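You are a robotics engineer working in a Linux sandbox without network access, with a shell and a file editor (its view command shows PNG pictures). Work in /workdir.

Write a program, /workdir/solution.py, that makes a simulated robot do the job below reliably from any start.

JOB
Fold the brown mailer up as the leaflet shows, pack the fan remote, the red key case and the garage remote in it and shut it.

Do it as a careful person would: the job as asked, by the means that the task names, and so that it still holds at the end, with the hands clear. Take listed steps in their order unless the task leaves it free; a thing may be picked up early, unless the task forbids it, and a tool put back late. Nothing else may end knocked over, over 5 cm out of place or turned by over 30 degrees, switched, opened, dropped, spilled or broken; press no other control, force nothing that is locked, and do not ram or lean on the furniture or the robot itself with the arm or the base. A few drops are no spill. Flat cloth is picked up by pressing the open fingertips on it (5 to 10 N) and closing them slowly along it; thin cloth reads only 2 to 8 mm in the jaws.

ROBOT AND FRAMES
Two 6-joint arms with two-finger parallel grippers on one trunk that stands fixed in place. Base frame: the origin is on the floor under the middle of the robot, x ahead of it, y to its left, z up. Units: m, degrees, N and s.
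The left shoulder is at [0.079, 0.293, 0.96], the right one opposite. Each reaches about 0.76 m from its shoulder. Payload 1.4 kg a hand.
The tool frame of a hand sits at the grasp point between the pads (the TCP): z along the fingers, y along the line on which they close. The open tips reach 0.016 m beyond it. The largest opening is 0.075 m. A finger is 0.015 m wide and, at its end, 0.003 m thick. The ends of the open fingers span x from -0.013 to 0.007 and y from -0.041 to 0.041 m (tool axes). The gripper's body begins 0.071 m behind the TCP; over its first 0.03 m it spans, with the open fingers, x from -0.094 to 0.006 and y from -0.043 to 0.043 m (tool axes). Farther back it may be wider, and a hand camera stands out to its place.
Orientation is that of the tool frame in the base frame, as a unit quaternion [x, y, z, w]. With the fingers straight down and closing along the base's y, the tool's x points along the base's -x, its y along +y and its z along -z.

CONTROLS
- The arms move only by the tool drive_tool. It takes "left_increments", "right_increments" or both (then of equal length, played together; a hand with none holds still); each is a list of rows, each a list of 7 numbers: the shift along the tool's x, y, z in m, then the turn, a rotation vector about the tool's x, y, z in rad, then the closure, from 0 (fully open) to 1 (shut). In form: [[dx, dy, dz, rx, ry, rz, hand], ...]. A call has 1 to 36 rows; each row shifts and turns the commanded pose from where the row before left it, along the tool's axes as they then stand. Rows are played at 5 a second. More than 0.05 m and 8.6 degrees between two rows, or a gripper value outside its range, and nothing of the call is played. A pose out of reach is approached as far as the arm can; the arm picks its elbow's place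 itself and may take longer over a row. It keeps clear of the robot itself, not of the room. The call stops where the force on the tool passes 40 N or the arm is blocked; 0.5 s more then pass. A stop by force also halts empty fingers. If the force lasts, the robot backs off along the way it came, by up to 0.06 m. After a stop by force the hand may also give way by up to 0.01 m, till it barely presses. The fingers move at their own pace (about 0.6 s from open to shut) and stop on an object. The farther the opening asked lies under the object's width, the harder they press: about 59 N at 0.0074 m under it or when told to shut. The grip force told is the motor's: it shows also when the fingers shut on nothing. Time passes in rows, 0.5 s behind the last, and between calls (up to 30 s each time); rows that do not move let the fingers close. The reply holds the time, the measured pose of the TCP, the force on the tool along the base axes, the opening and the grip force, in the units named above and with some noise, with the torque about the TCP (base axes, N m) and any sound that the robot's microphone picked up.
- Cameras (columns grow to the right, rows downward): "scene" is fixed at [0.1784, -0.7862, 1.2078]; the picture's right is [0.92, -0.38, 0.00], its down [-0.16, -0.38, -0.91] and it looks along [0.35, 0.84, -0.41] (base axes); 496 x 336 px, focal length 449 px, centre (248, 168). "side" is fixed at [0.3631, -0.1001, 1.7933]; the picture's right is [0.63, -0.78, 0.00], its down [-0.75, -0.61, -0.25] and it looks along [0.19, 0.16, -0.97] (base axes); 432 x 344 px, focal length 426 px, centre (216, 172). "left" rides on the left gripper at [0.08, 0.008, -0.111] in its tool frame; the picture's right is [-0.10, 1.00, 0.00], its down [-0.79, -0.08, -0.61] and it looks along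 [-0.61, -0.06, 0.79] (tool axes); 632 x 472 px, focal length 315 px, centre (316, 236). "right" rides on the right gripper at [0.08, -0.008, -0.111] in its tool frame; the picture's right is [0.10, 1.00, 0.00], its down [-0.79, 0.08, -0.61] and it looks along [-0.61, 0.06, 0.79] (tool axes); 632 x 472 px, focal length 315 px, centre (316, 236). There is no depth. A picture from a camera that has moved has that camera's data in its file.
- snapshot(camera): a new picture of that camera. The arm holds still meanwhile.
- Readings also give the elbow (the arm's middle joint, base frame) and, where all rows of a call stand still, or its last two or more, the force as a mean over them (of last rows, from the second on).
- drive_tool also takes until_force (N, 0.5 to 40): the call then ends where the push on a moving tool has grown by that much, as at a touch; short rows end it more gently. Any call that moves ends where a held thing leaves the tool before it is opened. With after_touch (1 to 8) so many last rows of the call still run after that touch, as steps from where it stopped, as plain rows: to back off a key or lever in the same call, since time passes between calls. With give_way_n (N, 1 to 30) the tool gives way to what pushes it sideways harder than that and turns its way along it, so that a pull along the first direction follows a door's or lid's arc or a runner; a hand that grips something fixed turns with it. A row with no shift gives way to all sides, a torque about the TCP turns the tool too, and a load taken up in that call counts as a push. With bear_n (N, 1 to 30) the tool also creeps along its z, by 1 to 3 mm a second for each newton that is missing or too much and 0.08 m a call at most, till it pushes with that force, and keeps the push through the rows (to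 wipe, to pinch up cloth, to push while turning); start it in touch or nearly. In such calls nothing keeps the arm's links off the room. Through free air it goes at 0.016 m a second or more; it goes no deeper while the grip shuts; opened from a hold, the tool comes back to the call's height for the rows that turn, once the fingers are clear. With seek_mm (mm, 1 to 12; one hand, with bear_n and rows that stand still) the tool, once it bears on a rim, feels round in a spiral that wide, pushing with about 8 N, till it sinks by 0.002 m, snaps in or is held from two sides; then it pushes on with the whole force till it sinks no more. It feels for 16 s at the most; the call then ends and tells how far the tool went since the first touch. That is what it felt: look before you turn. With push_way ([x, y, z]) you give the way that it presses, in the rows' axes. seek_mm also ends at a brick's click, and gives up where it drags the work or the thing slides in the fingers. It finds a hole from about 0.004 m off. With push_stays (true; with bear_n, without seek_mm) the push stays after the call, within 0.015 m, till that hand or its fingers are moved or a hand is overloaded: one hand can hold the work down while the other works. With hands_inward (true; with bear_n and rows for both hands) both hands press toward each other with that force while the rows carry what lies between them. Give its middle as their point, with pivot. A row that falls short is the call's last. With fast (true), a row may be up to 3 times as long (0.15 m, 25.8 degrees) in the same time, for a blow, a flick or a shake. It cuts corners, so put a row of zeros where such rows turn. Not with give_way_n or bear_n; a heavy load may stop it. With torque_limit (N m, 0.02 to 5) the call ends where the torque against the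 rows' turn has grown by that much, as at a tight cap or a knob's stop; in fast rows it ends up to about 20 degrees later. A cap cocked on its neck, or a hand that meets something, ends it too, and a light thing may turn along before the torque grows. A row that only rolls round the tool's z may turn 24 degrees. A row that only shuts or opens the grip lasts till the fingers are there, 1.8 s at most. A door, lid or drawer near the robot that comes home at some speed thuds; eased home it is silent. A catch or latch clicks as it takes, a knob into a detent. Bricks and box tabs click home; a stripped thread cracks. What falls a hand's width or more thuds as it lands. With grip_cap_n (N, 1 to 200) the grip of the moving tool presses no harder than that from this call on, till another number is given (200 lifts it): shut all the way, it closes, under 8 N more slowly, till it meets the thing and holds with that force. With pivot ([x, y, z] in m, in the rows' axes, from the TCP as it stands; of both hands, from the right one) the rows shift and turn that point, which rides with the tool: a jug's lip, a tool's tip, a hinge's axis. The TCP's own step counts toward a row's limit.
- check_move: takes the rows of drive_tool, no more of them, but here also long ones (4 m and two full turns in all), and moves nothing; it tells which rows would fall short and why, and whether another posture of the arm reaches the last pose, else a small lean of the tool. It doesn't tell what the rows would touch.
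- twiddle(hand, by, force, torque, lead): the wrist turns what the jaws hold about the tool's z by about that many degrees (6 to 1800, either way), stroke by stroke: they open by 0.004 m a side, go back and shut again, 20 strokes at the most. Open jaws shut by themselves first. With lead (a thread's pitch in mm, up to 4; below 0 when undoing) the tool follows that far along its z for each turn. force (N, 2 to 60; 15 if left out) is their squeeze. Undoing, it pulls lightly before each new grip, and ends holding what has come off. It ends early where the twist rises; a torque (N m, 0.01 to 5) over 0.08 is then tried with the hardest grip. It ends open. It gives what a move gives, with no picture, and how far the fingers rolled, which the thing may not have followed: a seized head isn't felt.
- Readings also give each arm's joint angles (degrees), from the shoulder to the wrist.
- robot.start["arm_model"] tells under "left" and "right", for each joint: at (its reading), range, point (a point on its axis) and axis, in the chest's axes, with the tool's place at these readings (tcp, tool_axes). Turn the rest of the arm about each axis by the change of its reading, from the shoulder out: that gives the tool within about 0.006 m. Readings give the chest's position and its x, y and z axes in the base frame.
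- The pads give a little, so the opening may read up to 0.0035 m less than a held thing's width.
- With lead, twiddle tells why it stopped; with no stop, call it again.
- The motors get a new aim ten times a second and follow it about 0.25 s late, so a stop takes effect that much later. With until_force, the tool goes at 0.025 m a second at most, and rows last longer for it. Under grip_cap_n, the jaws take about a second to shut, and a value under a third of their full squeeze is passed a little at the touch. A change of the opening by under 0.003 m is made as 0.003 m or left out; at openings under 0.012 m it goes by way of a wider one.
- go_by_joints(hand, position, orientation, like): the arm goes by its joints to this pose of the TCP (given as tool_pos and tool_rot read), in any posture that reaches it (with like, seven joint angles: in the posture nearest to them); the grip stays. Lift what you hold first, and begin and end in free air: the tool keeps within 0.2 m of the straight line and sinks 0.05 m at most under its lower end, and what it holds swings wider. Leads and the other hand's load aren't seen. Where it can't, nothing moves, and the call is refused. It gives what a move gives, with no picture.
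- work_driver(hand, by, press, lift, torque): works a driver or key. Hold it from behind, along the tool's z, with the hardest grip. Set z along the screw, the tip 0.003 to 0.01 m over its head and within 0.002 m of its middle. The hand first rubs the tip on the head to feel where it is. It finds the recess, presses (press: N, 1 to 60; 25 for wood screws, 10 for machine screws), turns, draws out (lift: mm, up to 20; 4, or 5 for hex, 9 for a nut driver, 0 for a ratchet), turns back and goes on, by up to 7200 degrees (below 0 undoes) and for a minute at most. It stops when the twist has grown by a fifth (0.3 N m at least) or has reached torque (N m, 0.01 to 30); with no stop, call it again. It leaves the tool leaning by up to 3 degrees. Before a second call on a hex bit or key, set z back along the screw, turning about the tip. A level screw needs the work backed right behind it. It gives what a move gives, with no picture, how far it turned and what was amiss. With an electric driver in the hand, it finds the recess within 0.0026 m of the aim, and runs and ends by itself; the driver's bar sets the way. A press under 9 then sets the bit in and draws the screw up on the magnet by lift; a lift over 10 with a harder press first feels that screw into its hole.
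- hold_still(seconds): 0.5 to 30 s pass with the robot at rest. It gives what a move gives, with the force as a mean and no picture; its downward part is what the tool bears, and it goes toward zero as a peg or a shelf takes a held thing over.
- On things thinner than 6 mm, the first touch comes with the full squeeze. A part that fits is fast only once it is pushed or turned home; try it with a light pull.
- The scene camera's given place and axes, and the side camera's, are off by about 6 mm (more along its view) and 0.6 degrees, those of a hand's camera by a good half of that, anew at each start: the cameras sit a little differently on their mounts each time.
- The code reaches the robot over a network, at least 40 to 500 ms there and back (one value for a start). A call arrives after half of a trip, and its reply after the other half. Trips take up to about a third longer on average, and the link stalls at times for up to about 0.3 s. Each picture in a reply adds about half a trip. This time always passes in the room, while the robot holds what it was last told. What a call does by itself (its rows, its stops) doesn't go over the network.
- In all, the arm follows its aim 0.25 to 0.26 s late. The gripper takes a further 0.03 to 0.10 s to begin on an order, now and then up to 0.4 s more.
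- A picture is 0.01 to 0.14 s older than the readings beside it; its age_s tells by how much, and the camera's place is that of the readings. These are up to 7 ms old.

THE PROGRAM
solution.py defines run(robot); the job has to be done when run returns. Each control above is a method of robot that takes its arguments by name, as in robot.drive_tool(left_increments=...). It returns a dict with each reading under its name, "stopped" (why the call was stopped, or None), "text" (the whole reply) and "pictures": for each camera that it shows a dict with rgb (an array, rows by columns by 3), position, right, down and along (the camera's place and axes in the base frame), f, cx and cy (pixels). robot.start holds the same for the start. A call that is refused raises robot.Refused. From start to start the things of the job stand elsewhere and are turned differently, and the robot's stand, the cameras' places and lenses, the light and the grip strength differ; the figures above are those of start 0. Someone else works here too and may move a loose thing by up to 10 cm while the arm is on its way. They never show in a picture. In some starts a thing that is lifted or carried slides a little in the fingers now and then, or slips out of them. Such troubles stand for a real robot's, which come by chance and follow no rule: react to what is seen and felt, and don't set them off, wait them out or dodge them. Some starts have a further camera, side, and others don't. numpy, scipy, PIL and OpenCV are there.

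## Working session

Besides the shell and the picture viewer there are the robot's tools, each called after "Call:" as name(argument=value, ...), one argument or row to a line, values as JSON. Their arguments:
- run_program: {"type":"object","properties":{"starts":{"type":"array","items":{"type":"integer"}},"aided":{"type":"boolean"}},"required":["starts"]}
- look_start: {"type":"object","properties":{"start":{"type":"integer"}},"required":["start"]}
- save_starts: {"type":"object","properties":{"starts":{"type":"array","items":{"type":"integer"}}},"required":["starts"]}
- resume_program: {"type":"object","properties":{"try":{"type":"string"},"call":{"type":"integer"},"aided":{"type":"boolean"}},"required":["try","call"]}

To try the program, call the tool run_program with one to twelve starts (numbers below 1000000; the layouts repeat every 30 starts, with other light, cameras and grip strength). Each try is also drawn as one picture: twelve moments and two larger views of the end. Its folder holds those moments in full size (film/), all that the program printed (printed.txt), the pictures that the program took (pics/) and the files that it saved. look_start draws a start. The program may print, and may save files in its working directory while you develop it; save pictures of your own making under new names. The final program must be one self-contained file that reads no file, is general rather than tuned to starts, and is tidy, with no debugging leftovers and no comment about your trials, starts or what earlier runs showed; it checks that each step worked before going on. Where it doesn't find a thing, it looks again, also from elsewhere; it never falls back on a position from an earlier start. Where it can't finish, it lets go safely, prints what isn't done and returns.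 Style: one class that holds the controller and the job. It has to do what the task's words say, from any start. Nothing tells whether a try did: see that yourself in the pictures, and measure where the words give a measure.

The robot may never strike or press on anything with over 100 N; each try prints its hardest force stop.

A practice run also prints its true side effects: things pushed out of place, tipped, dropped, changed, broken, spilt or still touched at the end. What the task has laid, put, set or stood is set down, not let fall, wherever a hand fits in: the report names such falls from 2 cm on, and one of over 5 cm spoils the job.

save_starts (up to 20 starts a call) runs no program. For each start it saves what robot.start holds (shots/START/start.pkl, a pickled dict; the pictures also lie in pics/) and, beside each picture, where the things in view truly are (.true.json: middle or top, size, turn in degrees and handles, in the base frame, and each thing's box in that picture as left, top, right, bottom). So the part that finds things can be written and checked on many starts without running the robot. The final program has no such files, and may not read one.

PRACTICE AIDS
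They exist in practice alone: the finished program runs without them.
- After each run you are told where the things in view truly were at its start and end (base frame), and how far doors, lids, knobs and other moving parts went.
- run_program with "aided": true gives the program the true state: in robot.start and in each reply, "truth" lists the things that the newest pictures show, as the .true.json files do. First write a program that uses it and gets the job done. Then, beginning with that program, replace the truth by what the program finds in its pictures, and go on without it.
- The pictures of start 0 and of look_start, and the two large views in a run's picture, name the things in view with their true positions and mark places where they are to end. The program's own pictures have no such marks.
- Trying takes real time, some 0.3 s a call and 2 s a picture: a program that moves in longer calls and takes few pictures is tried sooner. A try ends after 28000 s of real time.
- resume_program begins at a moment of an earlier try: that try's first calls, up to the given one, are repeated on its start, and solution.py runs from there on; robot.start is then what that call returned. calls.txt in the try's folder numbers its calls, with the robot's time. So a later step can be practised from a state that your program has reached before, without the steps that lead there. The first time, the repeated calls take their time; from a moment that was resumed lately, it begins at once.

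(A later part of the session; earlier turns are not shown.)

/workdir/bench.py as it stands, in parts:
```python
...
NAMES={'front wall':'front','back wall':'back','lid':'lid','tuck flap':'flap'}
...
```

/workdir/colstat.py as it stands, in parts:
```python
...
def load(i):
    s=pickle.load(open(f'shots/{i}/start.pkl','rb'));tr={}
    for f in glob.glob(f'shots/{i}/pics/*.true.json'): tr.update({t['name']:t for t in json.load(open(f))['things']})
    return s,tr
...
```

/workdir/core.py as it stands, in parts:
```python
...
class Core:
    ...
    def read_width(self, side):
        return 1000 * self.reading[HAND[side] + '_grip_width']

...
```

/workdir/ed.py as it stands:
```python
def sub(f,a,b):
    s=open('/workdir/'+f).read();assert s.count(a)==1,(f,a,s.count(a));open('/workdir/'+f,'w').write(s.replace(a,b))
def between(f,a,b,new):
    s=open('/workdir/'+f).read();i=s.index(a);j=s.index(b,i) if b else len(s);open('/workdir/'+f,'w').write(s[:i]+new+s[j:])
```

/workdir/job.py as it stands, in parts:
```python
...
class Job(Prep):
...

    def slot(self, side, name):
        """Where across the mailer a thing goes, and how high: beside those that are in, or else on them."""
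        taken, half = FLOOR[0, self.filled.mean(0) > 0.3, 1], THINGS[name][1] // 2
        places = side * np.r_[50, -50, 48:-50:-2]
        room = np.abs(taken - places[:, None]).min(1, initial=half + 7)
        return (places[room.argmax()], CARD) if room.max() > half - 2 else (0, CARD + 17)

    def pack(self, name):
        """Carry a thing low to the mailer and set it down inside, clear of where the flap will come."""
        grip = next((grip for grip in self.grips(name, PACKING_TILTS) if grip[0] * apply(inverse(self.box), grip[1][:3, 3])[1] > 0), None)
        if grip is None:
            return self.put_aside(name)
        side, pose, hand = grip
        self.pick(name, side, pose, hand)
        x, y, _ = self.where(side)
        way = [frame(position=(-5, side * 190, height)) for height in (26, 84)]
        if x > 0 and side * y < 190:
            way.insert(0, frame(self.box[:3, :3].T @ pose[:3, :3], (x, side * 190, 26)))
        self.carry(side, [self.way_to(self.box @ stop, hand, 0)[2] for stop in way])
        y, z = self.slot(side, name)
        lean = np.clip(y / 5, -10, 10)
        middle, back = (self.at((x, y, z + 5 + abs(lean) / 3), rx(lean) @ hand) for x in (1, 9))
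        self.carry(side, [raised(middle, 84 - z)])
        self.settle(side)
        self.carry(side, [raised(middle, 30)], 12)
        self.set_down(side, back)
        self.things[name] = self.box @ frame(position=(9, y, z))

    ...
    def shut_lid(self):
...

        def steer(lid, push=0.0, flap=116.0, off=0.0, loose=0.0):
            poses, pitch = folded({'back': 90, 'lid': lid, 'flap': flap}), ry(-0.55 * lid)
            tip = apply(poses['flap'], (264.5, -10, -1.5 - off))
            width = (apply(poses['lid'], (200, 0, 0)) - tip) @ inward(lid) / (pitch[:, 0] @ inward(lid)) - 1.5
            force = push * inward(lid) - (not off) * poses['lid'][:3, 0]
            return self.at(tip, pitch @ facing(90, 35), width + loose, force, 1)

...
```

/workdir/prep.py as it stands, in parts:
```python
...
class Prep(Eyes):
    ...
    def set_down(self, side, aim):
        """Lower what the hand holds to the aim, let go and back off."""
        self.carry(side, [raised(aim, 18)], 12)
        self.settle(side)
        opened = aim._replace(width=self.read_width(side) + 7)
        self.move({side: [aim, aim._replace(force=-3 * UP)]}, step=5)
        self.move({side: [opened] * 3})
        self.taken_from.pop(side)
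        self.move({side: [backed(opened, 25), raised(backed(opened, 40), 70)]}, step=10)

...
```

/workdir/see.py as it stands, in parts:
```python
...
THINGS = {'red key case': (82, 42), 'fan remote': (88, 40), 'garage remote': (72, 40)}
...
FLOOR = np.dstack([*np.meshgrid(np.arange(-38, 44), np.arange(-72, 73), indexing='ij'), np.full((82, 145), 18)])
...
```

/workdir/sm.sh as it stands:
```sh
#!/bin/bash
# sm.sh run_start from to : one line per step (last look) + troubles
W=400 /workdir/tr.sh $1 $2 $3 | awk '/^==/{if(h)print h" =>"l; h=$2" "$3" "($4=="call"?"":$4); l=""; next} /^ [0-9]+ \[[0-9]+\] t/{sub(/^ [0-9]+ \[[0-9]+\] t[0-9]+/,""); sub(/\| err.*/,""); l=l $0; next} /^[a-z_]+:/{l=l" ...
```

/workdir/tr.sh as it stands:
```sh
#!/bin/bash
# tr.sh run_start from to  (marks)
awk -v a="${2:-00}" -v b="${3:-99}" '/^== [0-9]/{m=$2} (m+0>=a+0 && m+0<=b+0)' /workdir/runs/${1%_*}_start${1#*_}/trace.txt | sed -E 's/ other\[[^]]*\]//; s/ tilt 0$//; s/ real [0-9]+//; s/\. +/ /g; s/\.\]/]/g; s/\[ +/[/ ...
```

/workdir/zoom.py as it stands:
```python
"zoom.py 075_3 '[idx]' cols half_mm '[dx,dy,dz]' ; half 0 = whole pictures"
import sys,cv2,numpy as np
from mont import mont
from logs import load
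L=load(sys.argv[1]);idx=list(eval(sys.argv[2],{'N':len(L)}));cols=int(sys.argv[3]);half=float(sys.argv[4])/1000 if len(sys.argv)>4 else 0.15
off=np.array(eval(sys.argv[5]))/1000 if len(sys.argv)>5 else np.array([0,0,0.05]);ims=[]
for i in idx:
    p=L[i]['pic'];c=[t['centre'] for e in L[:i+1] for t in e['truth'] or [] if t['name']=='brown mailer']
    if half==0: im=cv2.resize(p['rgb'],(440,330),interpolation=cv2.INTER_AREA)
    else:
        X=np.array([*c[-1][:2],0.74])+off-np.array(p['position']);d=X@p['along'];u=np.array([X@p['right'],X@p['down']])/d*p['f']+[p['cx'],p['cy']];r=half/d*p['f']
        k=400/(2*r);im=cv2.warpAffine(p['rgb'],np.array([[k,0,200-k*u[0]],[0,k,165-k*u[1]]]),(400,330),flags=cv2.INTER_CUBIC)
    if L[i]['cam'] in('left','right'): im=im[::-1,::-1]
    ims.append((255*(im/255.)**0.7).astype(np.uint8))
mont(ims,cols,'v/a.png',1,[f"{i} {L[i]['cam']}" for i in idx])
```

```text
truly, at the end (base frame, m): brown mailer middle [0.415, -0.002, 0.741], turned -90.0 degrees; fan remote middle [0.427, 0.059, 0.751], turned 86.0 degrees; red key case middle [0.423, -0.054, 0.751], turned -89.0 degrees; garage remote middle [0.425, 0.01, 0.751], turned -90.0 degrees; brown mailer right wall top middle [0.416, -0.092, 0.805], turned to 90.2 degrees (shut 90.0, open 0.0); brown mailer right lid wing middle [0.412, -0.084, 0.806], turned to 90.5 degrees (shut 90.0, open 0.0); brown mailer left wall top middle [0.415, 0.088, 0.805], turned to 90.4 degrees (shut 90.0, open 0.0); brown mailer left lid wing middle [0.411, 0.08, 0.806], turned to 90.6 degrees (shut 90.0, open 0.0); brown mailer left front ear middle [0.382, 0.088, 0.772], turned to 89.5 degrees (shut 90.0, open 0.0); brown mailer right outer wall middle [0.416, -0.095, 0.773], turned to 89.6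 degrees (shut 90.0, open 0.0); brown mailer left outer wall middle [0.415, 0.092, 0.773], turned to 89.6 degrees (shut 90.0, open 0.0); brown mailer tuck flap middle [0.364, -0.002, 0.823], turned to 103.4 degrees (shut 90.0, open 0.0); brown mailer lid middle [0.421, -0.002, 0.827], turned to 66.3 degrees (shut 90.0, open 0.0); brown mailer front wall middle [0.356, -0.002, 0.773], turned to 89.8 degrees (shut 90.0, open 0.0); brown mailer back wall middle [0.474, -0.002, 0.773], turned to 90.2 degrees (shut 90.0, open 0.0); pod dome middle [0.46, -0.48, 0.756], turned -90.0 degrees
truly, parts that move: brown mailer right front ear turns from 90 (shut) to 0 (open) degrees: -0 at the start, -0 to 159.1 on the way, 89.5 at the end; brown mailer right wall top turns from 90 (shut) to 0 (open) degrees: 0 at the start, -4.8 to 94.2 on the way, 90.2 at the end; brown mailer right outer wall turns from 90 (shut) to 0 (open) degrees: -0 at the start, -0.9 to 94.2 on the way, 89.6 at the end; brown mailer right inner wall turns from 90 (shut) to 0 (open) degrees: 0 at the start, 0 to 136.6 on the way, 89.1 at the end; brown mailer left inner wall turns from 90 (shut) to 0 (open) degrees: 0 at the start, 0 to 135.9 on the way, 88.9 at the end; brown mailer left front ear turns from 90 (shut) to 0 (open) degrees: -0 at the start, -0 to 172 on the way, 89.5 at the end; brown mailer left wall top turns from 90 (shut) to 0 (open) degrees: 0 at the start, -1.1 to 94.4 on the way, 90.4 at the end; brown mailer left outer wall turns from 90 (shut) to 0 (open) degrees: -0 at the start, -0.2 to 97 on the way, 89.6 at the end
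until drag:2 lift_back:3 lift_front:2 lift_side1:2 shut_lid:6 | last [('shut_lid',)]

start 14: the program ran to its end; ended at 134 s after 114 calls; force stops 0; side effects: none; picture: runs/100_start14/film.png
truly, at the start (base frame, m): brown mailer middle [0.38, -0.143, 0.741], turned -89.0 degrees; fan remote middle [0.62, 0.139, 0.748], turned 170.0 degrees; brown mailer inside top [0.384, -0.143, 0.743], turned -89.0 degrees; red key case middle [0.61, -0.476, 0.748], turned 44.0 degrees; garage remote middle [0.467, 0.147, 0.748], turned 128.0 degrees; brown mailer right front ear middle [0.293, -0.261, 0.741], turned to -0.0 degrees (shut 90.0, open 0.0); brown mailer front wall middle [0.29, -0.145, 0.741], turned to -0.0 degrees (shut 90.0, open 0.0); brown mailer right outer wall middle [0.382, -0.268, 0.741], turned to -0.0 degrees (shut 90.0, open 0.0); brown mailer right wall top middle [0.383, -0.303, 0.741], turned to 0.0 degrees (shut 90.0, open 0.0); brown mailer right inner wall middle [0.383, -0.337, 0.741], turned to 0.0 degrees (shut 90.0, open 0.0); brown mailer right back ear middle [0.471, -0.258, 0.741], turned to 0.0 degrees (shut 90.0, open 0.0); brown mailer back wall middle [0.471, -0.142, 0.741], turned to -0.0 degrees (shut 90.0, open 0.0); brown mailer left front ear middle [0.289, -0.029, 0.741], turned to -0.0 degrees (shut 90.0, open 0.0); brown mailer left outer wall middle [0.378, -0.018, 0.741], turned to -0.0 degrees (shut 90.0, open 0.0); brown mailer left back ear middle [0.467, -0.026, 0.741], turned to 0.0 degrees (shut 90.0, open 0.0); brown mailer left wall top middle [0.378, 0.017, 0.741], turned to 0.0 degrees (shut 90.0, open 0.0)
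truly, at the end (base frame, m): brown mailer middle [0.38, -0.143, 0.741], turned -89.0 degrees; fan remote middle [0.676, 0.109, 0.748], turned 170.0 degrees; brown mailer inside top [0.384, -0.143, 0.743], turned -89.0 degrees; red key case middle [0.61, -0.476, 0.748], turned 44.0 degrees; garage remote middle [0.467, 0.147, 0.748], turned 128.0 degrees; brown mailer right front ear middle [0.293, -0.261, 0.741], turned to -0.0 degrees (shut 90.0, open 0.0); brown mailer right outer wall middle [0.382, -0.268, 0.741], turned to -0.0 degrees (shut 90.0, open 0.0); brown mailer right wall top middle [0.383, -0.303, 0.741], turned to 0.0 degrees (shut 90.0, open 0.0); brown mailer front wall middle [0.29, -0.145, 0.741], turned to -0.0 degrees (shut 90.0, open 0.0); brown mailer right inner wall middle [0.383, -0.337, 0.741], turned to 0.0 degrees (shut 90.0, open 0.0); brown mailer right back ear middle [0.471, -0.258, 0.741], turned to 0.0 degrees (shut 90.0, open 0.0); brown mailer back wall middle [0.471, -0.142, 0.741], turned to -0.0 degrees (shut 90.0, open 0.0); brown mailer left inner wall middle [0.377, 0.051, 0.741], turned to 0.0 degrees (shut 90.0, open 0.0); brown mailer left wall top middle [0.378, 0.017, 0.741], turned to 0.0 degrees (shut 90.0, open 0.0); brown mailer left front ear middle [0.289, -0.029, 0.741], turned to -0.0 degrees (shut 90.0, open 0.0); brown mailer left outer wall middle [0.378, -0.018, 0.741], turned to -0.0 degrees (shut 90.0, open 0.0)
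truly, parts that move: brown mailer right front ear turns from 90 (shut) to 0 (open) degrees: -0 at the start, -0 to -0 on the way, -0 at the end; brown mailer front wall turns from 90 (shut) to 0 (open) degrees: -0 at the start, -0 to -0 on the way, -0 at the end; brown mailer right outer wall turns from 90 (shut) to 0 (open) degrees: -0 at the start, -0 to -0 on the way, -0 at the end; brown mailer right wall top turns from 90 (shut) to 0 (open) degrees: 0 at the start, 0 to 0 on the way, 0 at the end; brown mailer right inner wall turns from 90 (shut) to 0 (open) degrees: 0 at the start, 0 to 0 on the way, 0 at the end; brown mailer right back ear turns from 90 (shut) to 0 (open) degrees: 0 at the start, 0 to 0 on the way, 0 at the end; brown mailer back wall turns from 90 (shut) to 0 (open) degrees: -0 at the start, -0 to -0 on the way, -0 at the end; brown mailer left front ear turns from 90 (shut) to 0 (open) degrees: -0 at the start, -0 to -0 on the way, -0 at the end
until put_asidefan:6 | last [('put_aside', 'fan remote')]

start 17: the program ran to its end; ended at 1817 s after 1024 calls; force stops 0; side effects: none; picture: runs/100_start17/film.png
truly, at the start (base frame, m): brown mailer middle [0.336, -0.059, 0.741], turned -65.0 degrees; fan remote middle [0.447, 0.255, 0.748], turned 38.0 degrees; brown mailer inside top [0.339, -0.057, 0.743], turned -65.0 degrees; red key case middle [0.288, -0.43, 0.748], turned -41.0 degrees; garage remote middle [0.341, 0.251, 0.748], turned 84.0 degrees; brown mailer left wall top middle [0.268, 0.086, 0.741], turned to 0.0 degrees (shut 90.0, open 0.0); brown mailer left inner wall middle [0.254, 0.117, 0.741], turned to 0.0 degrees (shut 90.0, open 0.0); brown mailer left outer wall middle [0.283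, 0.054, 0.741], turned to -0.0 degrees (shut 90.0, open 0.0); brown mailer front wall middle [0.254, -0.097, 0.741], turned to 0.0 degrees (shut 90.0, open 0.0); brown mailer left back ear middle [0.367, 0.084, 0.741], turned to 0.0 degrees (shut 90.0, open 0.0); brown mailer right front ear middle [0.304, -0.202, 0.741], turned to -0.0 degrees (shut 90.0, open 0.0); brown mailer right outer wall middle [0.389, -0.172, 0.741], turned to -0.0 degrees (shut 90.0, open 0.0); brown mailer right wall top middle [0.403, -0.204, 0.741], turned to 0.0 degrees (shut 90.0, open 0.0); brown mailer left front ear middle [0.206, 0.009, 0.741], turned to -0.0 degrees (shut 90.0, open 0.0); brown mailer left lid wing middle [0.454, 0.113, 0.741], turned to 0.0 degrees (shut 90.0, open 0.0); brown mailer back wall middle [0.418, -0.02, 0.741], turned to -0.0 degrees (shut 90.0, open 0.0)
truly, at the end (base frame, m): brown mailer middle [0.53, 0.055, 0.741], turned -47.0 degrees; fan remote middle [0.49, 0.106, 0.751], turned 133.0 degrees; red key case middle [0.569, 0.017, 0.751], turned -47.0 degrees; garage remote middle [0.526, 0.063, 0.751], turned 133.0 degrees; brown mailer left lid wing middle [0.475, 0.115, 0.824], turned to 91.0 degrees (shut 90.0, open 0.0); brown mailer left wall top middle [0.469, 0.122, 0.805], turned to 89.7 degrees (shut 90.0, open 0.0); brown mailer left outer wall middle [0.467, 0.124, 0.773], turned to 89.6 degrees (shut 90.0, open 0.0); brown mailer left inner wall middle [0.472, 0.119, 0.774], turned to 89.6 degrees (shut 90.0, open 0.0); brown mailer tuck flap middle [0.495, 0.023, 0.859], turned to 85.1 degrees (shut 90.0, open 0.0); brown mailer lid middle [0.542, 0.066, 0.842], turned to 49.6 degrees (shut 90.0, open 0.0); brown mailer front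 wall middle [0.487, 0.016, 0.773], turned to 90.6 degrees (shut 90.0, open 0.0); brown mailer back wall middle [0.574, 0.095, 0.773], turned to 90.0 degrees (shut 90.0, open 0.0); brown mailer right lid wing middle [0.585, -0.005, 0.824], turned to 90.4 degrees (shut 90.0, open 0.0); brown mailer right wall top middle [0.591, -0.011, 0.804], turned to 91.0 degrees (shut 90.0, open 0.0); brown mailer right inner wall middle [0.589, -0.008, 0.773], turned to 88.4 degrees (shut 90.0, open 0.0); brown mailer right outer wall middle [0.594, -0.013, 0.773], turned to 89.6 degrees (shut 90.0, open 0.0)
truly, parts that move: brown mailer left wall top turns from 90 (shut) to 0 (open) degrees: 0 at the start, -3.2 to 94.1 on the way, 89.7 at the end; brown mailer left inner wall turns from 90 (shut) to 0 (open) degrees: 0 at the start, 0 to 137.2 on the way, 89.6 at the end; brown mailer left outer wall turns from 90 (shut) to 0 (open) degrees: -0 at the start, -0.5 to 94.7 on the way, 89.6 at the end; brown mailer front wall turns from 90 (shut) to 0 (open) degrees: 0 at the start, 0 to 102.8 on the way, 90.6 at the end; brown mailer left back ear turns from 90 (shut) to 0 (open) degrees: 0 at the start, 0 to 150.8 on the way, 89.5 at the end; brown mailer right front ear turns from 90 (shut) to 0 (open) degrees: -0 at the start, -0 to 161.9 on the way, 89.5 at the end; brown mailer right outer wall turns from 90 (shut) to 0 (open) degrees: -0 at the start, -1.9 to 98.4 on the way, 89.6 at the end; brown mailer right wall top turns from 90 (shut) to 0 (open) degrees: 0 at the start, -5.2 to 98 on the way, 91 at the end
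until drag:2 lift_back:3 lift_front:2 roll_side-1:4 shift:8 shut_lid:2 | last [('shut_lid',)]

start 18: the program ran to its end; ended at 1438 s after 853 calls; force stops 0; side effects: none; picture: runs/100_start18/film.png
truly, at the start (base frame, m): brown mailer middle [0.484, -0.052, 0.741], turned 164.0 degrees; fan remote middle [0.429, 0.13, 0.748], turned -70.0 degrees; brown mailer inside top [0.483, -0.056, 0.743], turned 164.0 degrees; red key case middle [0.538, -0.474, 0.748], turned 14.0 degrees; garage remote middle [0.623, 0.151, 0.748], turned 59.0 degrees; brown mailer right front ear middle [0.398, 0.066, 0.741], turned to -0.0 degrees (shut 90.0, open 0.0); brown mailer right inner wall middle [0.298, 0.003, 0.741], turned to -0.0 degrees (shut 90.0, open 0.0); brown mailer right wall top middle [0.331, -0.007, 0.741], turned to -0.0 degrees (shut 90.0, open 0.0); brown mailer right lid wing middle [0.332, -0.195, 0.741], turned to 0.0 degrees (shut 90.0, open 0.0); brown mailer right outer wall middle [0.364, -0.017, 0.741], turned to -0.0 degrees (shut 90.0, open 0.0); brown mailer lid middle [0.433, -0.224, 0.741], turned to -0.0 degrees (shut 90.0, open 0.0); brown mailer tuck flap middle [0.409, -0.306, 0.741], turned to -0.0 degrees (shut 90.0, open 0.0); brown mailer right back ear middle [0.347, -0.105, 0.741], turned to 0.0 degrees (shut 90.0, open 0.0); brown mailer back wall middle [0.458, -0.139, 0.741], turned to -0.0 degrees (shut 90.0, open 0.0); brown mailer front wall middle [0.51, 0.034, 0.741], turned to 0.0 degrees (shut 90.0, open 0.0); brown mailer left lid wing middle [0.534, -0.255, 0.741], turned to 0.0 degrees (shut 90.0, open 0.0)
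truly, at the end (base frame, m): brown mailer middle [0.415, -0.012, 0.741], turned -89.0 degrees; brown mailer right wall top middle [0.416, -0.103, 0.804], turned to 90.4 degrees (shut 90.0, open 0.0); brown mailer left wall top middle [0.413, 0.078, 0.804], turned to 90.5 degrees (shut 90.0, open 0.0); brown mailer right outer wall middle [0.417, -0.106, 0.773], turned to 89.6 degrees (shut 90.0, open 0.0); brown mailer right lid wing middle [0.417, -0.095, 0.779], turned to 89.0 degrees (shut 90.0, open 0.0); brown mailer right inner wall middle [0.416, -0.099, 0.773], turned to 88.9 degrees (shut 90.0, open 0.0); brown mailer left outer wall middle [0.413, 0.081, 0.773], turned to 89.6 degrees (shut 90.0, open 0.0); brown mailer left inner wall middle [0.413, 0.074, 0.773], turned to 88.8 degrees (shut 90.0, open 0.0); brown mailer left lid wing middle [0.414, 0.069, 0.779], turned to 92.3 degrees (shut 90.0, open 0.0); brown mailer lid middle [0.415, -0.012, 0.803], turned to 91.1 degrees (shut 90.0, open 0.0); brown mailer front wall middle [0.355, -0.014, 0.773], turned to 89.6 degrees (shut 90.0, open 0.0); brown mailer tuck flap middle [0.358, -0.014, 0.773], turned to 88.5 degrees (shut 90.0, open 0.0); brown mailer back wall middle [0.473, -0.011, 0.773], turned to 90.8 degrees (shut 90.0, open 0.0)
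truly, parts that move: brown mailer right front ear turns from 90 (shut) to 0 (open) degrees: -0 at the start, -0 to 167.4 on the way, 89.6 at the end; brown mailer right inner wall turns from 90 (shut) to 0 (open) degrees: -0 at the start, -0 to 134.7 on the way, 88.9 at the end; brown mailer right wall top turns from 90 (shut) to 0 (open) degrees: -0 at the start, -1.7 to 94.2 on the way, 90.4 at the end; brown mailer right lid wing turns from 90 (shut) to 0 (open) degrees: 0 at the start, -0.5 to 148.9 on the way, 89 at the end; brown mailer right outer wall turns from 90 (shut) to 0 (open) degrees: -0 at the start, -0.2 to 97.7 on the way, 89.6 at the end; brown mailer lid turns from 90 (shut) to 0 (open) degrees: -0 at the start, -12.7 to 91.5 on the way, 91.1 at the end; brown mailer tuck flap turns from 90 (shut) to 0 (open) degrees: -0 at the start, -0.1 to 139.7 on the way, 88.5 at the end; brown mailer right back ear turns from 90 (shut) to 0 (open) degrees: 0 at the start, 0 to 161.3 on the way, 89.5 at the end
ok put_asidefan:2 drag:4 lift_back:2 roll_side-1:2 packred:2 shut_lid:2 | last [('shut_lid',)]

start 20: the program ran to its end; ended at 1615 s after 1048 calls; force stops 0; side effects: none; picture: runs/100_start20/film.png
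truly, at the start (base frame, m): brown mailer middle [0.418, -0.063, 0.741], turned -95.0 degrees; fan remote middle [0.643, 0.132, 0.748], turned -57.0 degrees; brown mailer inside top [0.422, -0.064, 0.743], turned -95.0 degrees; red key case middle [0.62, -0.278, 0.748], turned -96.0 degrees; garage remote middle [0.522, 0.255, 0.748], turned 23.0 degrees; brown mailer right front ear middle [0.32, -0.172, 0.741], turned to -0.0 degrees (shut 90.0, open 0.0); brown mailer front wall middle [0.329, -0.056, 0.741], turned to 0.0 degrees (shut 90.0, open 0.0); brown mailer right outer wall middle [0.408, -0.188, 0.741], turned to -0.0 degrees (shut 90.0, open 0.0); brown mailer right wall top middle [0.405, -0.223, 0.741], turned to 0.0 degrees (shut 90.0, open 0.0); brown mailer right inner wall middle [0.402, -0.257, 0.741], turned to 0.0 degrees (shut 90.0, open 0.0); brown mailer right back ear middle [0.498, -0.187, 0.741], turned to 0.0 degrees (shut 90.0, open 0.0); brown mailer left front ear middle [0.339, 0.06, 0.741], turned to -0.0 degrees (shut 90.0, open 0.0); brown mailer back wall middle [0.509, -0.071, 0.741], turned to -0.0 degrees (shut 90.0, open 0.0); brown mailer left outer wall middle [0.429, 0.061, 0.741], turned to -0.0 degrees (shut 90.0, open 0.0); brown mailer left wall top middle [0.432, 0.096, 0.741], turned to 0.0 degrees (shut 90.0, open 0.0); brown mailer right lid wing middle [0.589, -0.183, 0.741], turned to 0.0 degrees (shut 90.0, open 0.0)
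truly, at the end (base frame, m): brown mailer middle [0.542, 0.167, 0.741], turned -95.0 degrees; fan remote middle [0.559, 0.227, 0.751], turned -98.0 degrees; garage remote middle [0.554, 0.175, 0.751], turned 85.0 degrees; brown mailer tuck flap middle [0.488, 0.172, 0.8], turned to 98.5 degrees (shut 90.0, open 0.0); brown mailer front wall middle [0.483, 0.172, 0.773], turned to 89.6 degrees (shut 90.0, open 0.0); brown mailer lid middle [0.545, 0.167, 0.816], turned to 78.5 degrees (shut 90.0, open 0.0); brown mailer left wall top middle [0.549, 0.257, 0.805], turned to 88.3 degrees (shut 90.0, open 0.0); brown mailer left lid wing middle [0.546, 0.25, 0.793], turned to 88.7 degrees (shut 90.0, open 0.0); brown mailer left inner wall middle [0.549, 0.253, 0.774], turned to 91.0 degrees (shut 90.0, open 0.0); brown mailer left outer wall middle [0.549, 0.26, 0.773], turned to 89.6 degrees (shut 90.0, open 0.0); brown mailer right lid wing middle [0.533, 0.085, 0.793], turned to 88.7 degrees (shut 90.0, open 0.0); brown mailer right wall top middle [0.535, 0.077, 0.805], turned to 90.1 degrees (shut 90.0, open 0.0); brown mailer right outer wall middle [0.534, 0.074, 0.773], turned to 89.6 degrees (shut 90.0, open 0.0); pod dome middle [0.51, -0.58, 0.756], turned -90.0 degrees; pod dome middle [0.582, -0.58, 0.756], turned -90.0 degrees
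truly, parts that move: brown mailer right front ear turns from 90 (shut) to 0 (open) degrees: -0 at the start, -0 to 157.3 on the way, 89.5 at the end; brown mailer front wall turns from 90 (shut) to 0 (open) degrees: 0 at the start, 0 to 105.1 on the way, 89.6 at the end; brown mailer right outer wall turns from 90 (shut) to 0 (open) degrees: -0 at the start, -0.1 to 96.8 on the way, 89.6 at the end; brown mailer right wall top turns from 90 (shut) to 0 (open) degrees: 0 at the start, -1.7 to 94.4 on the way, 90.1 at the end; brown mailer right inner wall turns from 90 (shut) to 0 (open) degrees: 0 at the start, 0 to 135.5 on the way, 89.1 at the end; brown mailer right back ear turns from 90 (shut) to 0 (open) degrees: 0 at the start, 0 to 158.9 on the way, 90 at the end; brown mailer left front ear turns from 90 (shut) to 0 (open) degrees: -0 at the start, -0 to 168 on the way, 89.6 at the end; brown mailer back wall turns from 90 (shut) to 0 (open) degrees: -0 at the start, -0 to 112.1 on the way, 89.8 at the end
until lift_back:2 lift_front:2 roll_side-1:3 shift:8 shut_lid:3 | last [('shut_lid',)]
```

```bash
cd /workdir
for s in 4 17 20 11 18; do echo "#### $s"; awk '/^== .*shut_lid/{n++} n>=1&&n<=2' runs/100_start$s/trace.txt | awk '/^==/{k=($3=="shut_lid")} k' | grep -v WARN | sed -E 's/ other\[[^]]*\]//; s/ tilt 0$//; s/ real [0-9]+//; s/\. +/ /g; s/\.\]/]/g; s/\[ +/[/g; s/  +/ /g; s/\| err.*//; s/^ [0-9]+ //' | tr '\n' ';' | cut -c1-1150; echo; done
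```

```text
#### 4
== 25 shut_lid call 677 t 1188.5;lid 12 push 0.9 w 25.7;lid 24 push 2.1 w 25.9;lid 36 push 2.4 w 25.9;lid 48 push 2.0 w 26.8;[248] lid 58 push 1.6 w 30.1: LID62 TF109 d[2 1] 0;[249] lid 66 push 1.4 w 30.1: LID70 TF107 d[5 1] 0;[250] lid 72 push 1.1 w 30.1: LID75 TF105 d[8 0] 0;[251] lid 72 push 0.7 w 30.1: LID75 TF105 d[8 0] 0;[252] pressed r tip[-54 -6 81] e[7 -0 12] r[0 -2 -1] F[-2 -4 22] w50.0 g0: LID80 TF98 d[7 0] 0;[253] t1230 q471 [414 -14] 5 *LID49 *TF87 LW91 RW89 ;== 26 shut_lid call 707 t 1236.3;[261] lid 58 push 0.5 w 28.3: LID61 TF93 d[1 1] -1;[262] lid 66 push 0.7 w 31.1: LID69 TF90 d[1 1] -1;[263] lid 72 push 0.9 w 31.1: LID75 d[1 1] -1;[264] lid 72 push 0.8 w 31.1: LID75 d[1 1] -1;[265] pressed r tip[-59 -9 77] e[3 -3 8] r[-0 -0 -1] F[-1 -5 24] w50.2 g0: LID80 TF79 d[1 1] -1;[266] t1272 q477 [429 -11] 7 *LID49 *TF79 LW91 RW89 ;

#### 17
== 32 shut_lid call 869 t 1591.7;lid 12 push 0.7 w 28.1;lid 24 push 2.0 w 25.6;lid 36 push 1.9 w 28.1;lid 48 push 1.8 w 27.7;[314] lid 58 push 1.3 w 28.6: LID63 TF113 d[-3 -0] -0;[315] lid 66 push 1.1 w 29.0: LID69 TF112 d[1 -1] -0;[316] lid 72 push 0.9 w 29.8: LID74 TF109 d[4 -1] 1;[317] lid 72 push 0.6 w 29.8: LID74 TF109 d[4 -1] 1;[318] pressed r tip[-56 -5 80] e[6 1 11] r[0 -2 -1] F[-3 -4 21] w50.0 g0: LID81 TF97 d[3 -1] -0;[319] t1637 q473 [416 -9] 5 *LID50 *TF85 LW91 RW91 ;== 33 shut_lid call 899 t 1644.1;[327] lid 58 push 0.2 w 28.3: LID63 TF92 d[13 1] 0;[328] lid 66 push 0.4 w 31.5: LID69 TF90 d[14 1] 0;[329] lid 72 push 0.7 w 31.5: LID74 TF88 d[15 1] 0;[330] lid 72 push 0.6 w 31.5: LID74 d[15 2] 0;[331] pressed r tip[-60 -7 77] e[2 -2 8] r[-0 -0 -1] F[-1 -4 25] w50.2 g0: LID80 TF78 d[15 1] 0;[332] t1682 q472 [431 -5] 5 *LID50 *TF78 LW91 RW91 ;

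#### 20
== 29 shut_lid call 816 t 1315.8;lid 12 push 0.7 w 27.5;lid 24 push 1.8 w 27.8;lid 36 push 1.9 w 28.0;lid 48 push 1.5 w 28.0;[307] lid 58 push 1.3 w 28.0: LID61 TF106 d[3 0] 0;[308] lid 66 push 1.0 w 28.8: LID70 TF106 d[5 -1] 0;[309] lid 72 push 0.8 w 29.5: LID75 TF104 d[8 -1] 1;[310] lid 72 push 0.5 w 29.3: LID75 TF104 d[9 -1] 1;[311] pressed r tip[-60 -3 81] e[2 2 12] r[0 -0 -0] F[-2 -3 21] w50.8 g0: LID80 TF98 d[8 -1] 0;[312] t1358 q454 [419 -7] 0 *LID67 *TF104(+9) LW88 RW88 ;== 30 shut_lid call 846 t 1363.5;[320] pressed r tip[-63 -5 77] e[-2 0 8] r[1 0 0] F[-1 -3 23] w49.8 g0: LID80 TF98 d[4 3] -0;[321] t1387 q466 [423 -3] 0 *LID80 *TF98(+36) LW89 RW89 ;

#### 11
== 27 shut_lid call 726 t 1327.2;lid 12 push 1.0 w 25.4;lid 24 push 2.2 w 25.5;lid 36 push 2.1 w 26.3;lid 48 push 2.0 w 28.9;[266] lid 58 push 2.0 w 29.0: LID60 TF108 d[1 1] -1;[267] lid 66 push 1.6 w 29.1: LID70 TF105 d[3 -0] -1;[268] lid 72 push 1.6 w 29.5: LID74 TF102 d[7 -0] -1;[269] lid 72 push 1.3 w 29.9: LID75 TF104 d[7 -0] -1;[270] pressed r tip[-56 -7 82] e[5 -2 12] r[-0 -1 -1] F[-2 -4 22] w50.1 g0: LID81 TF97 d[6 -0] -1;[271] t1372 q447 [404 -4] 0 *LID67 *TF103(+4) LW91 RW90 ;== 28 shut_lid call 756 t 1379.0;[279] pressed r tip[-60 -8 79] e[1 -2 10] r[-0 -0 -0] F[-1 -2 21] w49.8 g0: LID81 TF97 d[0 0] -1;[280] t1405 q448 [404 -4] 0 *LID67 *TF103(+4) LW91 RW90 ;

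#### 18
== 30 shut_lid call 806 t 1358.7;lid 12 push 0.8 w 27.7;lid 24 push 2.2 w 28.1;lid 36 push 2.2 w 28.1;lid 48 push 1.6 w 28.1;[290] lid 58 push 1.7 w 28.1: LID60 TF104 d[5 1] -1;[291] lid 66 push 2.0 w 31.6: LID66 TF105 d[8 2] -1;[292] lid 72 push 1.9 w 31.6: LID74 TF102 d[8 2] -1;[293] lid 72 push 1.6 w 31.6: LID74 TF102 d[8 2] -1;[294] pressed r tip[-59 -9 81] e[2 -3 12] r[-0 -0 -1] F[-2 -5 23] w50.3 g0: LID80 TF98 d[5 1] -1;[295] t1400 q426 [412 -12] 1 *LID66 *TF104 LW92 RW88 ;== 31 shut_lid call 836 t 1408.0;[303] pressed r tip[-66 -11 62] e[-5 -5 -7] r[-1 1 -0] F[-0 1 18] w49.5 g0: LID92 TF88 d[0 -0] -1;[304] t1432 q414 [412 -12] 1 *LID91 *TF88(+20) LW92 RW89(-3) ;
```

```bash
cd /workdir && cat > packstat.py <<'E'
import sys,glob,pickle,numpy as np
for f in sorted(glob.glob(f'runs/{sys.argv[1]}_start*/log.pkl')):
    L=pickle.load(open(f,'rb'));T={};out=[];steps={l.split()[1]:l.split()[2:4] for l in open(f.replace('log.pkl','trace.txt')) if l.startswith('==')}
    for i,e in enumerate(L):
        T.update({t['name']:t for t in e['truth'] or []})
        if e['tag'] in steps and steps[e['tag']][0] in('pack','crease_flap') and (i+1==len(L) or L[i+1]['tag']!=e['tag']):
            m=T['brown mailer'];a=np.radians(m['yaw']+90);R=np.array([[np.cos(a),np.sin(a)],[-np.sin(a),np.cos(a)]]);s=''
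            for n in('red key case','fan remote','garage remote'):
                p=1000*R@(np.array(T[n]['centre'][:2])-m['centre'][:2])
                if abs(p).max()<90: s+=f"{n[0]}({p[0]:.0f},{p[1]:.0f},{(T[n]['yaw']-m['yaw']+90)%180-90:.0f}{',z%.0f'%(1000*T[n]['centre'][2]-740) if T[n]['centre'][2]>0.753 else ''}) "
            out.append(s)
    print(f[5:].split('/')[0],'| '.join(out))
E
python packstat.py 100; python packstat.py 097
```

```text
100_start10 r(8,-52,0) | r(9,-52,0) f(9,54,1) | r(9,-52,0) f(9,57,0) g(12,6,-3) | r(10,-54,0) f(9,56,1) g(12,5,-2) 
100_start11 r(8,-53,0) | r(9,-53,1) f(9,54,0) | r(9,-53,1) f(10,61,-4) g(11,11,0) | r(8,-53,1) f(10,60,-4) g(10,11,0) 
100_start14 
100_start17 r(7,-52,1) | r(8,-53,1) f(11,55,1) | r(8,-53,1) f(12,62,-2) g(7,10,0) | r(8,-53,1) f(11,62,-2) g(7,10,0) 
100_start18 | r(6,-50,0) | r(7,-50,1) f(10,52,2) | r(7,-51,1) f(10,57,0) g(4,7,0) | r(6,-51,1) f(10,57,0) g(4,7,0) 
100_start20 r(4,-51,0) | r(3,-52,0) f(10,53,1) | r(3,-52,0) f(10,60,-3) g(12,11,-1) | r(4,-53,0) f(11,60,-3) g(12,10,-1) 
100_start4 r(10,-52,1) | r(10,-52,1) f(6,54,0) | r(10,-52,1) f(6,60,-2) g(10,10,0) | r(10,-52,1) f(7,60,-2) g(10,10,-1) 
100_start6 r(1,-51,0) | r(1,-51,0) f(9,53,-1) | r(1,-51,0) f(10,59,-3) g(11,9,0) | r(3,-52,1) f(10,58,-3) g(10,7,0) 
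100_start7 r(7,-50,1) | r(7,-51,1) f(6,51,0) | r(7,-51,1) f(7,55,-2) g(13,5,0) | r(6,-51,0) f(8,55,-3) g(13,5,0) 
100_start8 
097_start0 r(4,-50,0) | r(6,-52,1) f(4,52,1) | r(6,-52,1) f(4,52,1) | r(6,-52,1) f(4,58,-1) g(8,8,-1) 
097_start1 r(4,-50,0) | r(4,-50,0) | r(4,-50,-1) f(7,53,0) | r(4,-50,-1) f(7,59,-2) g(10,8,1) 
097_start12 
097_start13 r(3,-50,0) | r(2,-51,-1) f(4,53,1) | r(3,-51,-1) f(3,59,-1) g(12,9,0) 
097_start2 r(6,-51,1) | r(6,-51,1) f(6,52,0) | r(6,-51,1) f(5,59,-2) g(12,8,1) | r(6,-51,1) f(7,58,-2) g(13,8,0) | r(8,-51,1) f(7,58,-2) g(13,8,1) | r(8,-52,1) f(7,56,-2) g(13,7,1) | r(10,-54,1) f(9,55,-2) g(15,5,1) 
097_start22 r(5,-51,1) | r(5,-51,1) f(10,53,1) | r(5,-51,1) f(10,53,1) | r(5,-51,1) f(10,53,1) | r(5,-51,1) f(10,53,1) | r(5,-51,1) f(10,53,1) 
097_start3 r(-9,-54,-3) | r(-9,-55,-3) f(-9,52,3) | r(-11,-55,-4) f(-10,59,2) g(12,8,-2) 
097_start5 
```

```bash
cd /workdir && python - <<'E'
from ed import *
between('job.py','    def slot(self, side, name):','    def pack(self, name):','''    def slot(self, side, name):
        """Where across the mailer a thing goes, clear of the wings, and how high: beside those that are in, or else on them."""
        taken = FLOOR[0, self.filled.mean(0) > 0.3, 1]
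        for y in side * np.array([47, -47, 0, 3, -3]):
            if np.abs(taken - y).min(initial=99) >= THINGS[name][1] / 2:
                return y, CARD
        return 0, CARD + 17

''')
sub('prep.py','width=self.read_width(side) + 7)','width=self.read_width(side) + 5.5)')
sub('job.py','flap=116.0','flap=121.0')
E
./tr.sh 100_8 00 07 | cut -c1-150; echo; ./tr.sh 100_14 00 03 | cut -c1-150; for s in 7 10 17 18 20 11; do echo "## $s"; W=175 ./sm.sh 100_$s | grep -E "roll_side -1|!" | grep -v "shift" ; grep STOP runs/100_start$s/trace.txt | cut -c1-100; done
```

```text
 35 misfit {1: np.float64(0.5656286280510728), -1: np.float64(0.5403258446086486)}
 40 seek red key case [471 -342.3] 144
 40 seek fan remote [538.5 218.6] 214
 40 seek garage remote [426 307.5] 104
 40 edge 240.0 far 740.0 best 406
 40 box | err [-0 0] 0.0
 40 red key case | err [0.5 -1.8] -1.2
 40 fan remote | err [1.1 1.2] -0.6
 40 garage remote | err [-1.5 4.9] -1.5
== 01 put_aside garage remote call 40
 40 aside garage remote left [426 307.5] -80 -> [480 310] 1
 42 hover garage remote 40 0.5 1.5 | err [-1.3 4.4] -0.0
 63 [29] t72 q649 [422 -47] 6 | err [0.3 -0.2] -0.0
 67 locate garage remote [478.7 312.6] 57 | err [-4.8 3.2] 2.5
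== 02 drag call 67
 79 [40] t89 q624 [404 -20] -0 | err [-0.3 0.3] -0.4
== 03 lift_back call 80
 92 [48] pinch w 58.2 inside -0.8 -> 54.9: BW31 RBE16 d[0 1] 0 tilt 1
 102 [49] t125 q-144 [287 88] 45 *BW11(+100) LO4 RBE5(-4) RO4 | err [-19 107] -77.3
== 04 drag call 103
 WARN 104 STOOD -25 left
 ! 104 left hand out of reach, approached as far as the arm can: row 6 (row 6: the arm would meet the robot's body; short by 0.026 m and 1.0 degrees)
drag: a pose was out of reach
 114 [53] t142 q-16 [156 73] -1 BW11(+98) LO4(-5) RBE5(-4) RO4(-3) | err [-152.4 91.9] 57.4
== 05 drag call 115
 WARN 116 PLATFORM -6 ('right', 'tip'); STOOD -29 left
 ! 116 left hand out of reach, approached as far as the arm can: row 5 (row 5: the arm would meet the robot's body; short by 0.024 m and 1.0 degrees)
drag: a pose was out of reach
 124 [57] t158 q-2 [160 75] 0 BW12(+97) RBE4(-5) RO5(-4) RT3(-4) RI3(-4) | err [-148.8 92.3] 58.3
== 06 drag call 125
 WARN 126 PLATFORM -0 ('right', 'fing'); STOOD -29 left
 ! 126 left hand out of reach, approached as far as the arm can: row 5 (row 5: the arm would meet the robot's body; short by 0.024 m and 1.0 degrees)
drag: a pose was out of reach
 134 [59] t170 q-2 [167 77] 2 BW12(+98) LO3(-5) RBE4(-5) RO5(-4) RT3(-4) RI3(-4) | err [-143.5 92.6] 58.6
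== 07 drag call 135
 WARN 136 PLATFORM 4 ('left', 'tip'); STOOD -28 left
 ! 136 left hand out of reach, approached as far as the arm can: row 5 (row 5: the arm would meet the robot's body; short by 0.025 m and 1.0 degrees)
drag: a pose was out of reach
 144 [61] t183 q1 [164 80] -0 BW12(+99) LO3(-5) RBE4(-4) RO5(-4) RT3(-4) RI3(-4) | err [-147.3 94.9] 56.8

 35 misfit {1: np.float64(0.6268083328355999), -1: np.float64(0.4472314354080295)}
 40 seek red key case [614.4 -467.4] 156
 40 seek fan remote [622.2 149.3] 157
 40 seek garage remote [465.6 157 ] 123
 40 edge 290.0 far 805.0 best 394
 40 box | err [-0 0] 0.0
 40 red key case | err [0.7 -1.2] -0.0
 40 fan remote | err [1.7 0.4] 0.7
 40 garage remote | err [-1.8 1 ] 2.0
== 01 put_aside fan remote call 40
 40 aside fan remote left [622.2 149.3] -99 -> [490 250] -37
 42 hover fan remote 0 42.5 -85.9 | err [-26 -4.2] -85.2
put_aside: the fan remote is not where it was
 50 [29] t62 q478 [382 -134] 1 | err [-0.1 0 ] 0.0
 54 locate fan remote [678.3 119.3] 78 | err [1.7 0.2] 0.6
== 02 put_aside fan remote call 54
put_aside: there is no way to move the fan remote
 62 [36] t75 q477 [382 -134] 1 | err [-0.1 0.1] 0.0
 66 locate fan remote [677.5 119.6] 72 | err [0.9 0.4] 0.8
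== 03 put_aside fan remote call 66
put_aside: there is no way to move the fan remote
 74 [43] t89 q477 [382 -134] 1 | err [-0.1 -0 ] 0.0
 78 locate fan remote [677.3 119.7] 69 | err [0.7 0.5] 0.2
## 7
14 roll_side -1 => q436 [412 -14] 3 *FW87 *BW92 LFE102 LBE89 LO56 LI22 RI20(+3)  q655 [380 26] -20 *FW59 LFE102 LO54 LI22 *RFE93 *RBE93 *RO52 *RT1 *RI2(+4) ~BW60 
16 roll_side -1 => q455 [409 -15] -1 *FW88 *BW88 LFE102(-4) LBE91 LO53 LI22  CLICK q624 [406 -13] -1 *FW88 LFE102 LO53 LI22 *RFE90(+3) *RO90(+6) *RT91(-53) *RI89 ~BW86 ~RBE94 
  STOP 441 stopped in row 4 (right hand): the held thing left the tool; the commanded pose is now th
  STOP 500 stopped in row 4 (left hand): the held thing left the tool; the commanded pose is now the
## 10
17 roll_side -1 => q422 [396 -26] -1 *FW59 *BW92 LFE100 LBE89 LO53 LI21 RI21(+3)  ! the front and back walls do not stand uprigh q658 [394 -26] -1 *FW59 LFE100 LBE88 LO50 LI21
18 roll_side -1 => q445 [394 -27] -1 *FW87 *BW90 LFE101 LBE89 LO50 LI21 RI21(+8)  CLICK q601 [395 -26] -1 *FW87 LFE100 LO50 LI21 *RFE90 *RO90 *RT81(+9) *RI98(-8) ~BW89 ~RBE90 
  STOP 112 stopped in row 11 (right hand): the held thing left the tool; the commanded pose is now t
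  STOP 485 stopped in row 4 (right hand): the held thing left the tool; the commanded pose is now th
  STOP 488 stopped in row 3 (right hand): the held thing left the tool; the commanded pose is now th
  STOP 538 stopped in row 3 (left hand): the held thing left the tool; the commanded pose is now the
## 17
18 roll_side -1 => q439 [397 -15] -0 *FW88 *BW92 LFE101(-5) LBE88 LO48 LI21 RI22  q673 [378 26] -17 *FW58 LFE87(+7) LO47 LI21 *RFE95 *RBE95 *RO54 *RT1 *RI2 ~BW57 
20 roll_side -1 => q452 [410 -17] 1 *FW60 *BW92 LFE87 LBE88 LO47 LI21  ! the front and back walls do not stand uprigh q708 [410 -17] 1 *FW60 LFE87 LBE88 LO47 LI21 *RFE95 *RBE9
21 roll_side -1 => q516 [412 -16] 2 *FW90 *BW81 LFE87 LBE84 LO47 LI21  ! the front and back walls do not stand uprigh q701 [412 -16] 2 *FW60 LFE96 LBE84 LO47 LI21 *RFE95 *RBE9
22 roll_side -1 => q494 [411 -13] 3 *FW89 *BW86 LFE97(-4) LBE88 LO47 LI21  CLICK q646 [412 -11] 4 *FW89 LFE98 LO47 LI21 *RFE90 *RO90 *RT81(+10) *RI98(-7) ~BW90 ~RBE90 
  STOP 637 stopped in row 8 (left hand): the held thing left the tool; the commanded pose is now the
## 18
18 roll_side -1 => q409 [400 -19] 2 *FW61 *BW92 LFE101 LBE88 LO53 LI20 RI21(+3)  ! the front and back walls do not stand uprigh q663 [399 -18] 3 *FW61 LFE101 LBE88 LO52 LI20 *
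19 roll_side -1 => q440 [400 -19] 3 *FW88 *BW88 LFE102 LBE89 LO52 LI20 RI21(+6)  CLICK q622 [398 -17] 3 *FW89 LFE101 LO52 LI20 *RFE90(+8) *RO90 *RT82(-26) *RI98(-49) ~BW87 ~RB
## 20
16 roll_side -1 => ! a pose was out of reach q679 [398 -13] 5 *FW61 LFE98 LBE86 LO52 LI20 *RFE92 *RBE93 *RO53 *RT1(-3) *RI21(+4) ~BW59 
17 roll_side -1 => ! a pose was out of reach q674 [396 -13] 5 *FW61 LFE98 LBE86 LO52 LI20 *RFE92 *RBE93 *RO53 *RT1(-3) *RI21(+5) ~BW60 
18 roll_side -1 => q448 [395 -13] 5 *FW87 *BW90 LFE98 LBE86 LO36 LI20 RI21(+4)  CLICK q573 [395 -12] 6 *FW88 LFE98 LO41 LI20 *RFE90 *RO90 *RT82(+7) *RI97(-9) ~BW92 ~RBE90 
  STOP 566 stopped in row 3 (left hand): the held thing left the tool; the commanded pose is now the
  STOP 569 stopped in row 3 (left hand): the held thing left the tool; the commanded pose is now the
## 11
04 lift_back  => ! stopped in row 4 (right hand): the force on  q489 [404 -11] -2 ~BW13 
13 lift_side 1 => ! stopped in row 4 (left hand): the force on t q723 [402 -7] -3 FW49 LFE101 LBE89 *LI0 RFE94 RBE92 RI16 
17 roll_side -1 => q429 [399 -3] -2 *FW90 *BW87 LFE101 LBE88 LO53 LI22 RI21  CLICK q580 [399 -1] -1 *FW90 LFE102 LO53 LI22 *RBE90 *RO90 *RT82(+8) *RI98(-8) ~BW87 ~RFE90 
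  STOP 108 stopped in row 4 (right hand): the force on the tool passed its limit at 40 N (the readin
  STOP 324 stopped in row 4 (left hand): the force on the tool passed its limit at 40 N (the reading
```

```bash
cd /workdir && python zoom.py 100_8 "[47,48,49,50]" 4 0; grep -h "out of reach," runs/100_start20/trace.txt runs/097_start*/trace.txt | head -4 | cut -c1-190; ./tr.sh 100_20 16 16 | head -5 | cut -c1-100; python - <<'E'
import glob,pickle
from bench import NAMES
o=[]
for f in sorted(glob.glob('runs/097_start*/log.pkl')+glob.glob('runs/100_start*/log.pkl')):
    L=pickle.load(open(f,'rb'))
    for i,e in enumerate(L):
        k=e.get('look')
        if k and k['guesses'] and k['guesses'][0]=={'front':88,'back':88}:
            T={NAMES[t['name'][13:]]:t['now'] for x in L[k['first']:i+1] for t in x['truth'] if 'now' in t and t['name'][13:] in NAMES};a=k['after'][1]
            o.append((T['back'],a['back'],a['back']+a['lid']/2,T['front'],a['front']))
for r in sorted(o): print('B%.1f est%.1f wing%.1f F%.0f/%.0f;'%r,end=' ')
E
```

```text
  ! 450 right hand out of reach, approached as far as the arm can: row 4 (row 4: the arm would meet the other arm; short by 0.006 m and 1.0 degrees)
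  ! 476 right hand out of reach, approached as far as the arm can: row 4 (row 4: the arm would meet the other arm; short by 0.011 m and 2.0 degrees)
  ! 358 right hand out of reach, approached as far as the arm can: row 4 (row 4: the arm would meet the other arm; short by 0.004 m and 1.0 degrees)
== 16 roll_side -1 call 432
 WARN 433 STOOD -1 right
 ! 450 right hand out of reach, approached as far as the arm can: row 4 (row 4: the arm would meet t
roll_side: a pose was out of reach
 460 [191] t715 q679 [398 -13] 5 *FW61 LFE98 LBE86 LO52 LI20 *RFE92 *RBE93 *RO53 *RT1(-3) *RI21(+4) 
B80.8 est80.4 wing80.6 F90/90; B85.3 est84.9 wing85.4 F89/91; B86.5 est86.3 wing86.4 F89/89; B86.9 est85.9 wing86.6 F90/90; B87.5 est87.6 wing87.4 F89/89; B87.6 est87.0 wing87.8 F89/89; B87.6 est87.5 wing87.4 F88/89; B87.6 est87.6 wing87.5 F91/91; B88.4 est87.5 wing88.4 F88/89; B89.8 est89.4 wing89.8 F87/88; B90.5 est91.8 wing91.0 F87/89; B90.7 est90.8 wing90.8 F88/90; B90.7 est91.1 wing90.8 F90/91; B91.0 est91.6 wing91.5 F89/90; B91.1 est90.9 wing90.9 F88/89; B91.2 est91.8 wing91.5 F83/83; B91.3 est92.6 wing92.1 F60/60; B91.9 est91.3 wing91.7 F87/89; B92.1 est93.1 wing92.2 F88/89; B92.3 est92.4 wing92.5 F59/59; B92.3 est92.4 wing92.3 F61/60; B92.3 est92.9 wing92.7 F86/87; B92.3 est92.9 wing92.8 F60/60; B92.3 est92.9 wing92.3 F60/61; B92.3 est94.6 wing92.7 F61/61; 
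```

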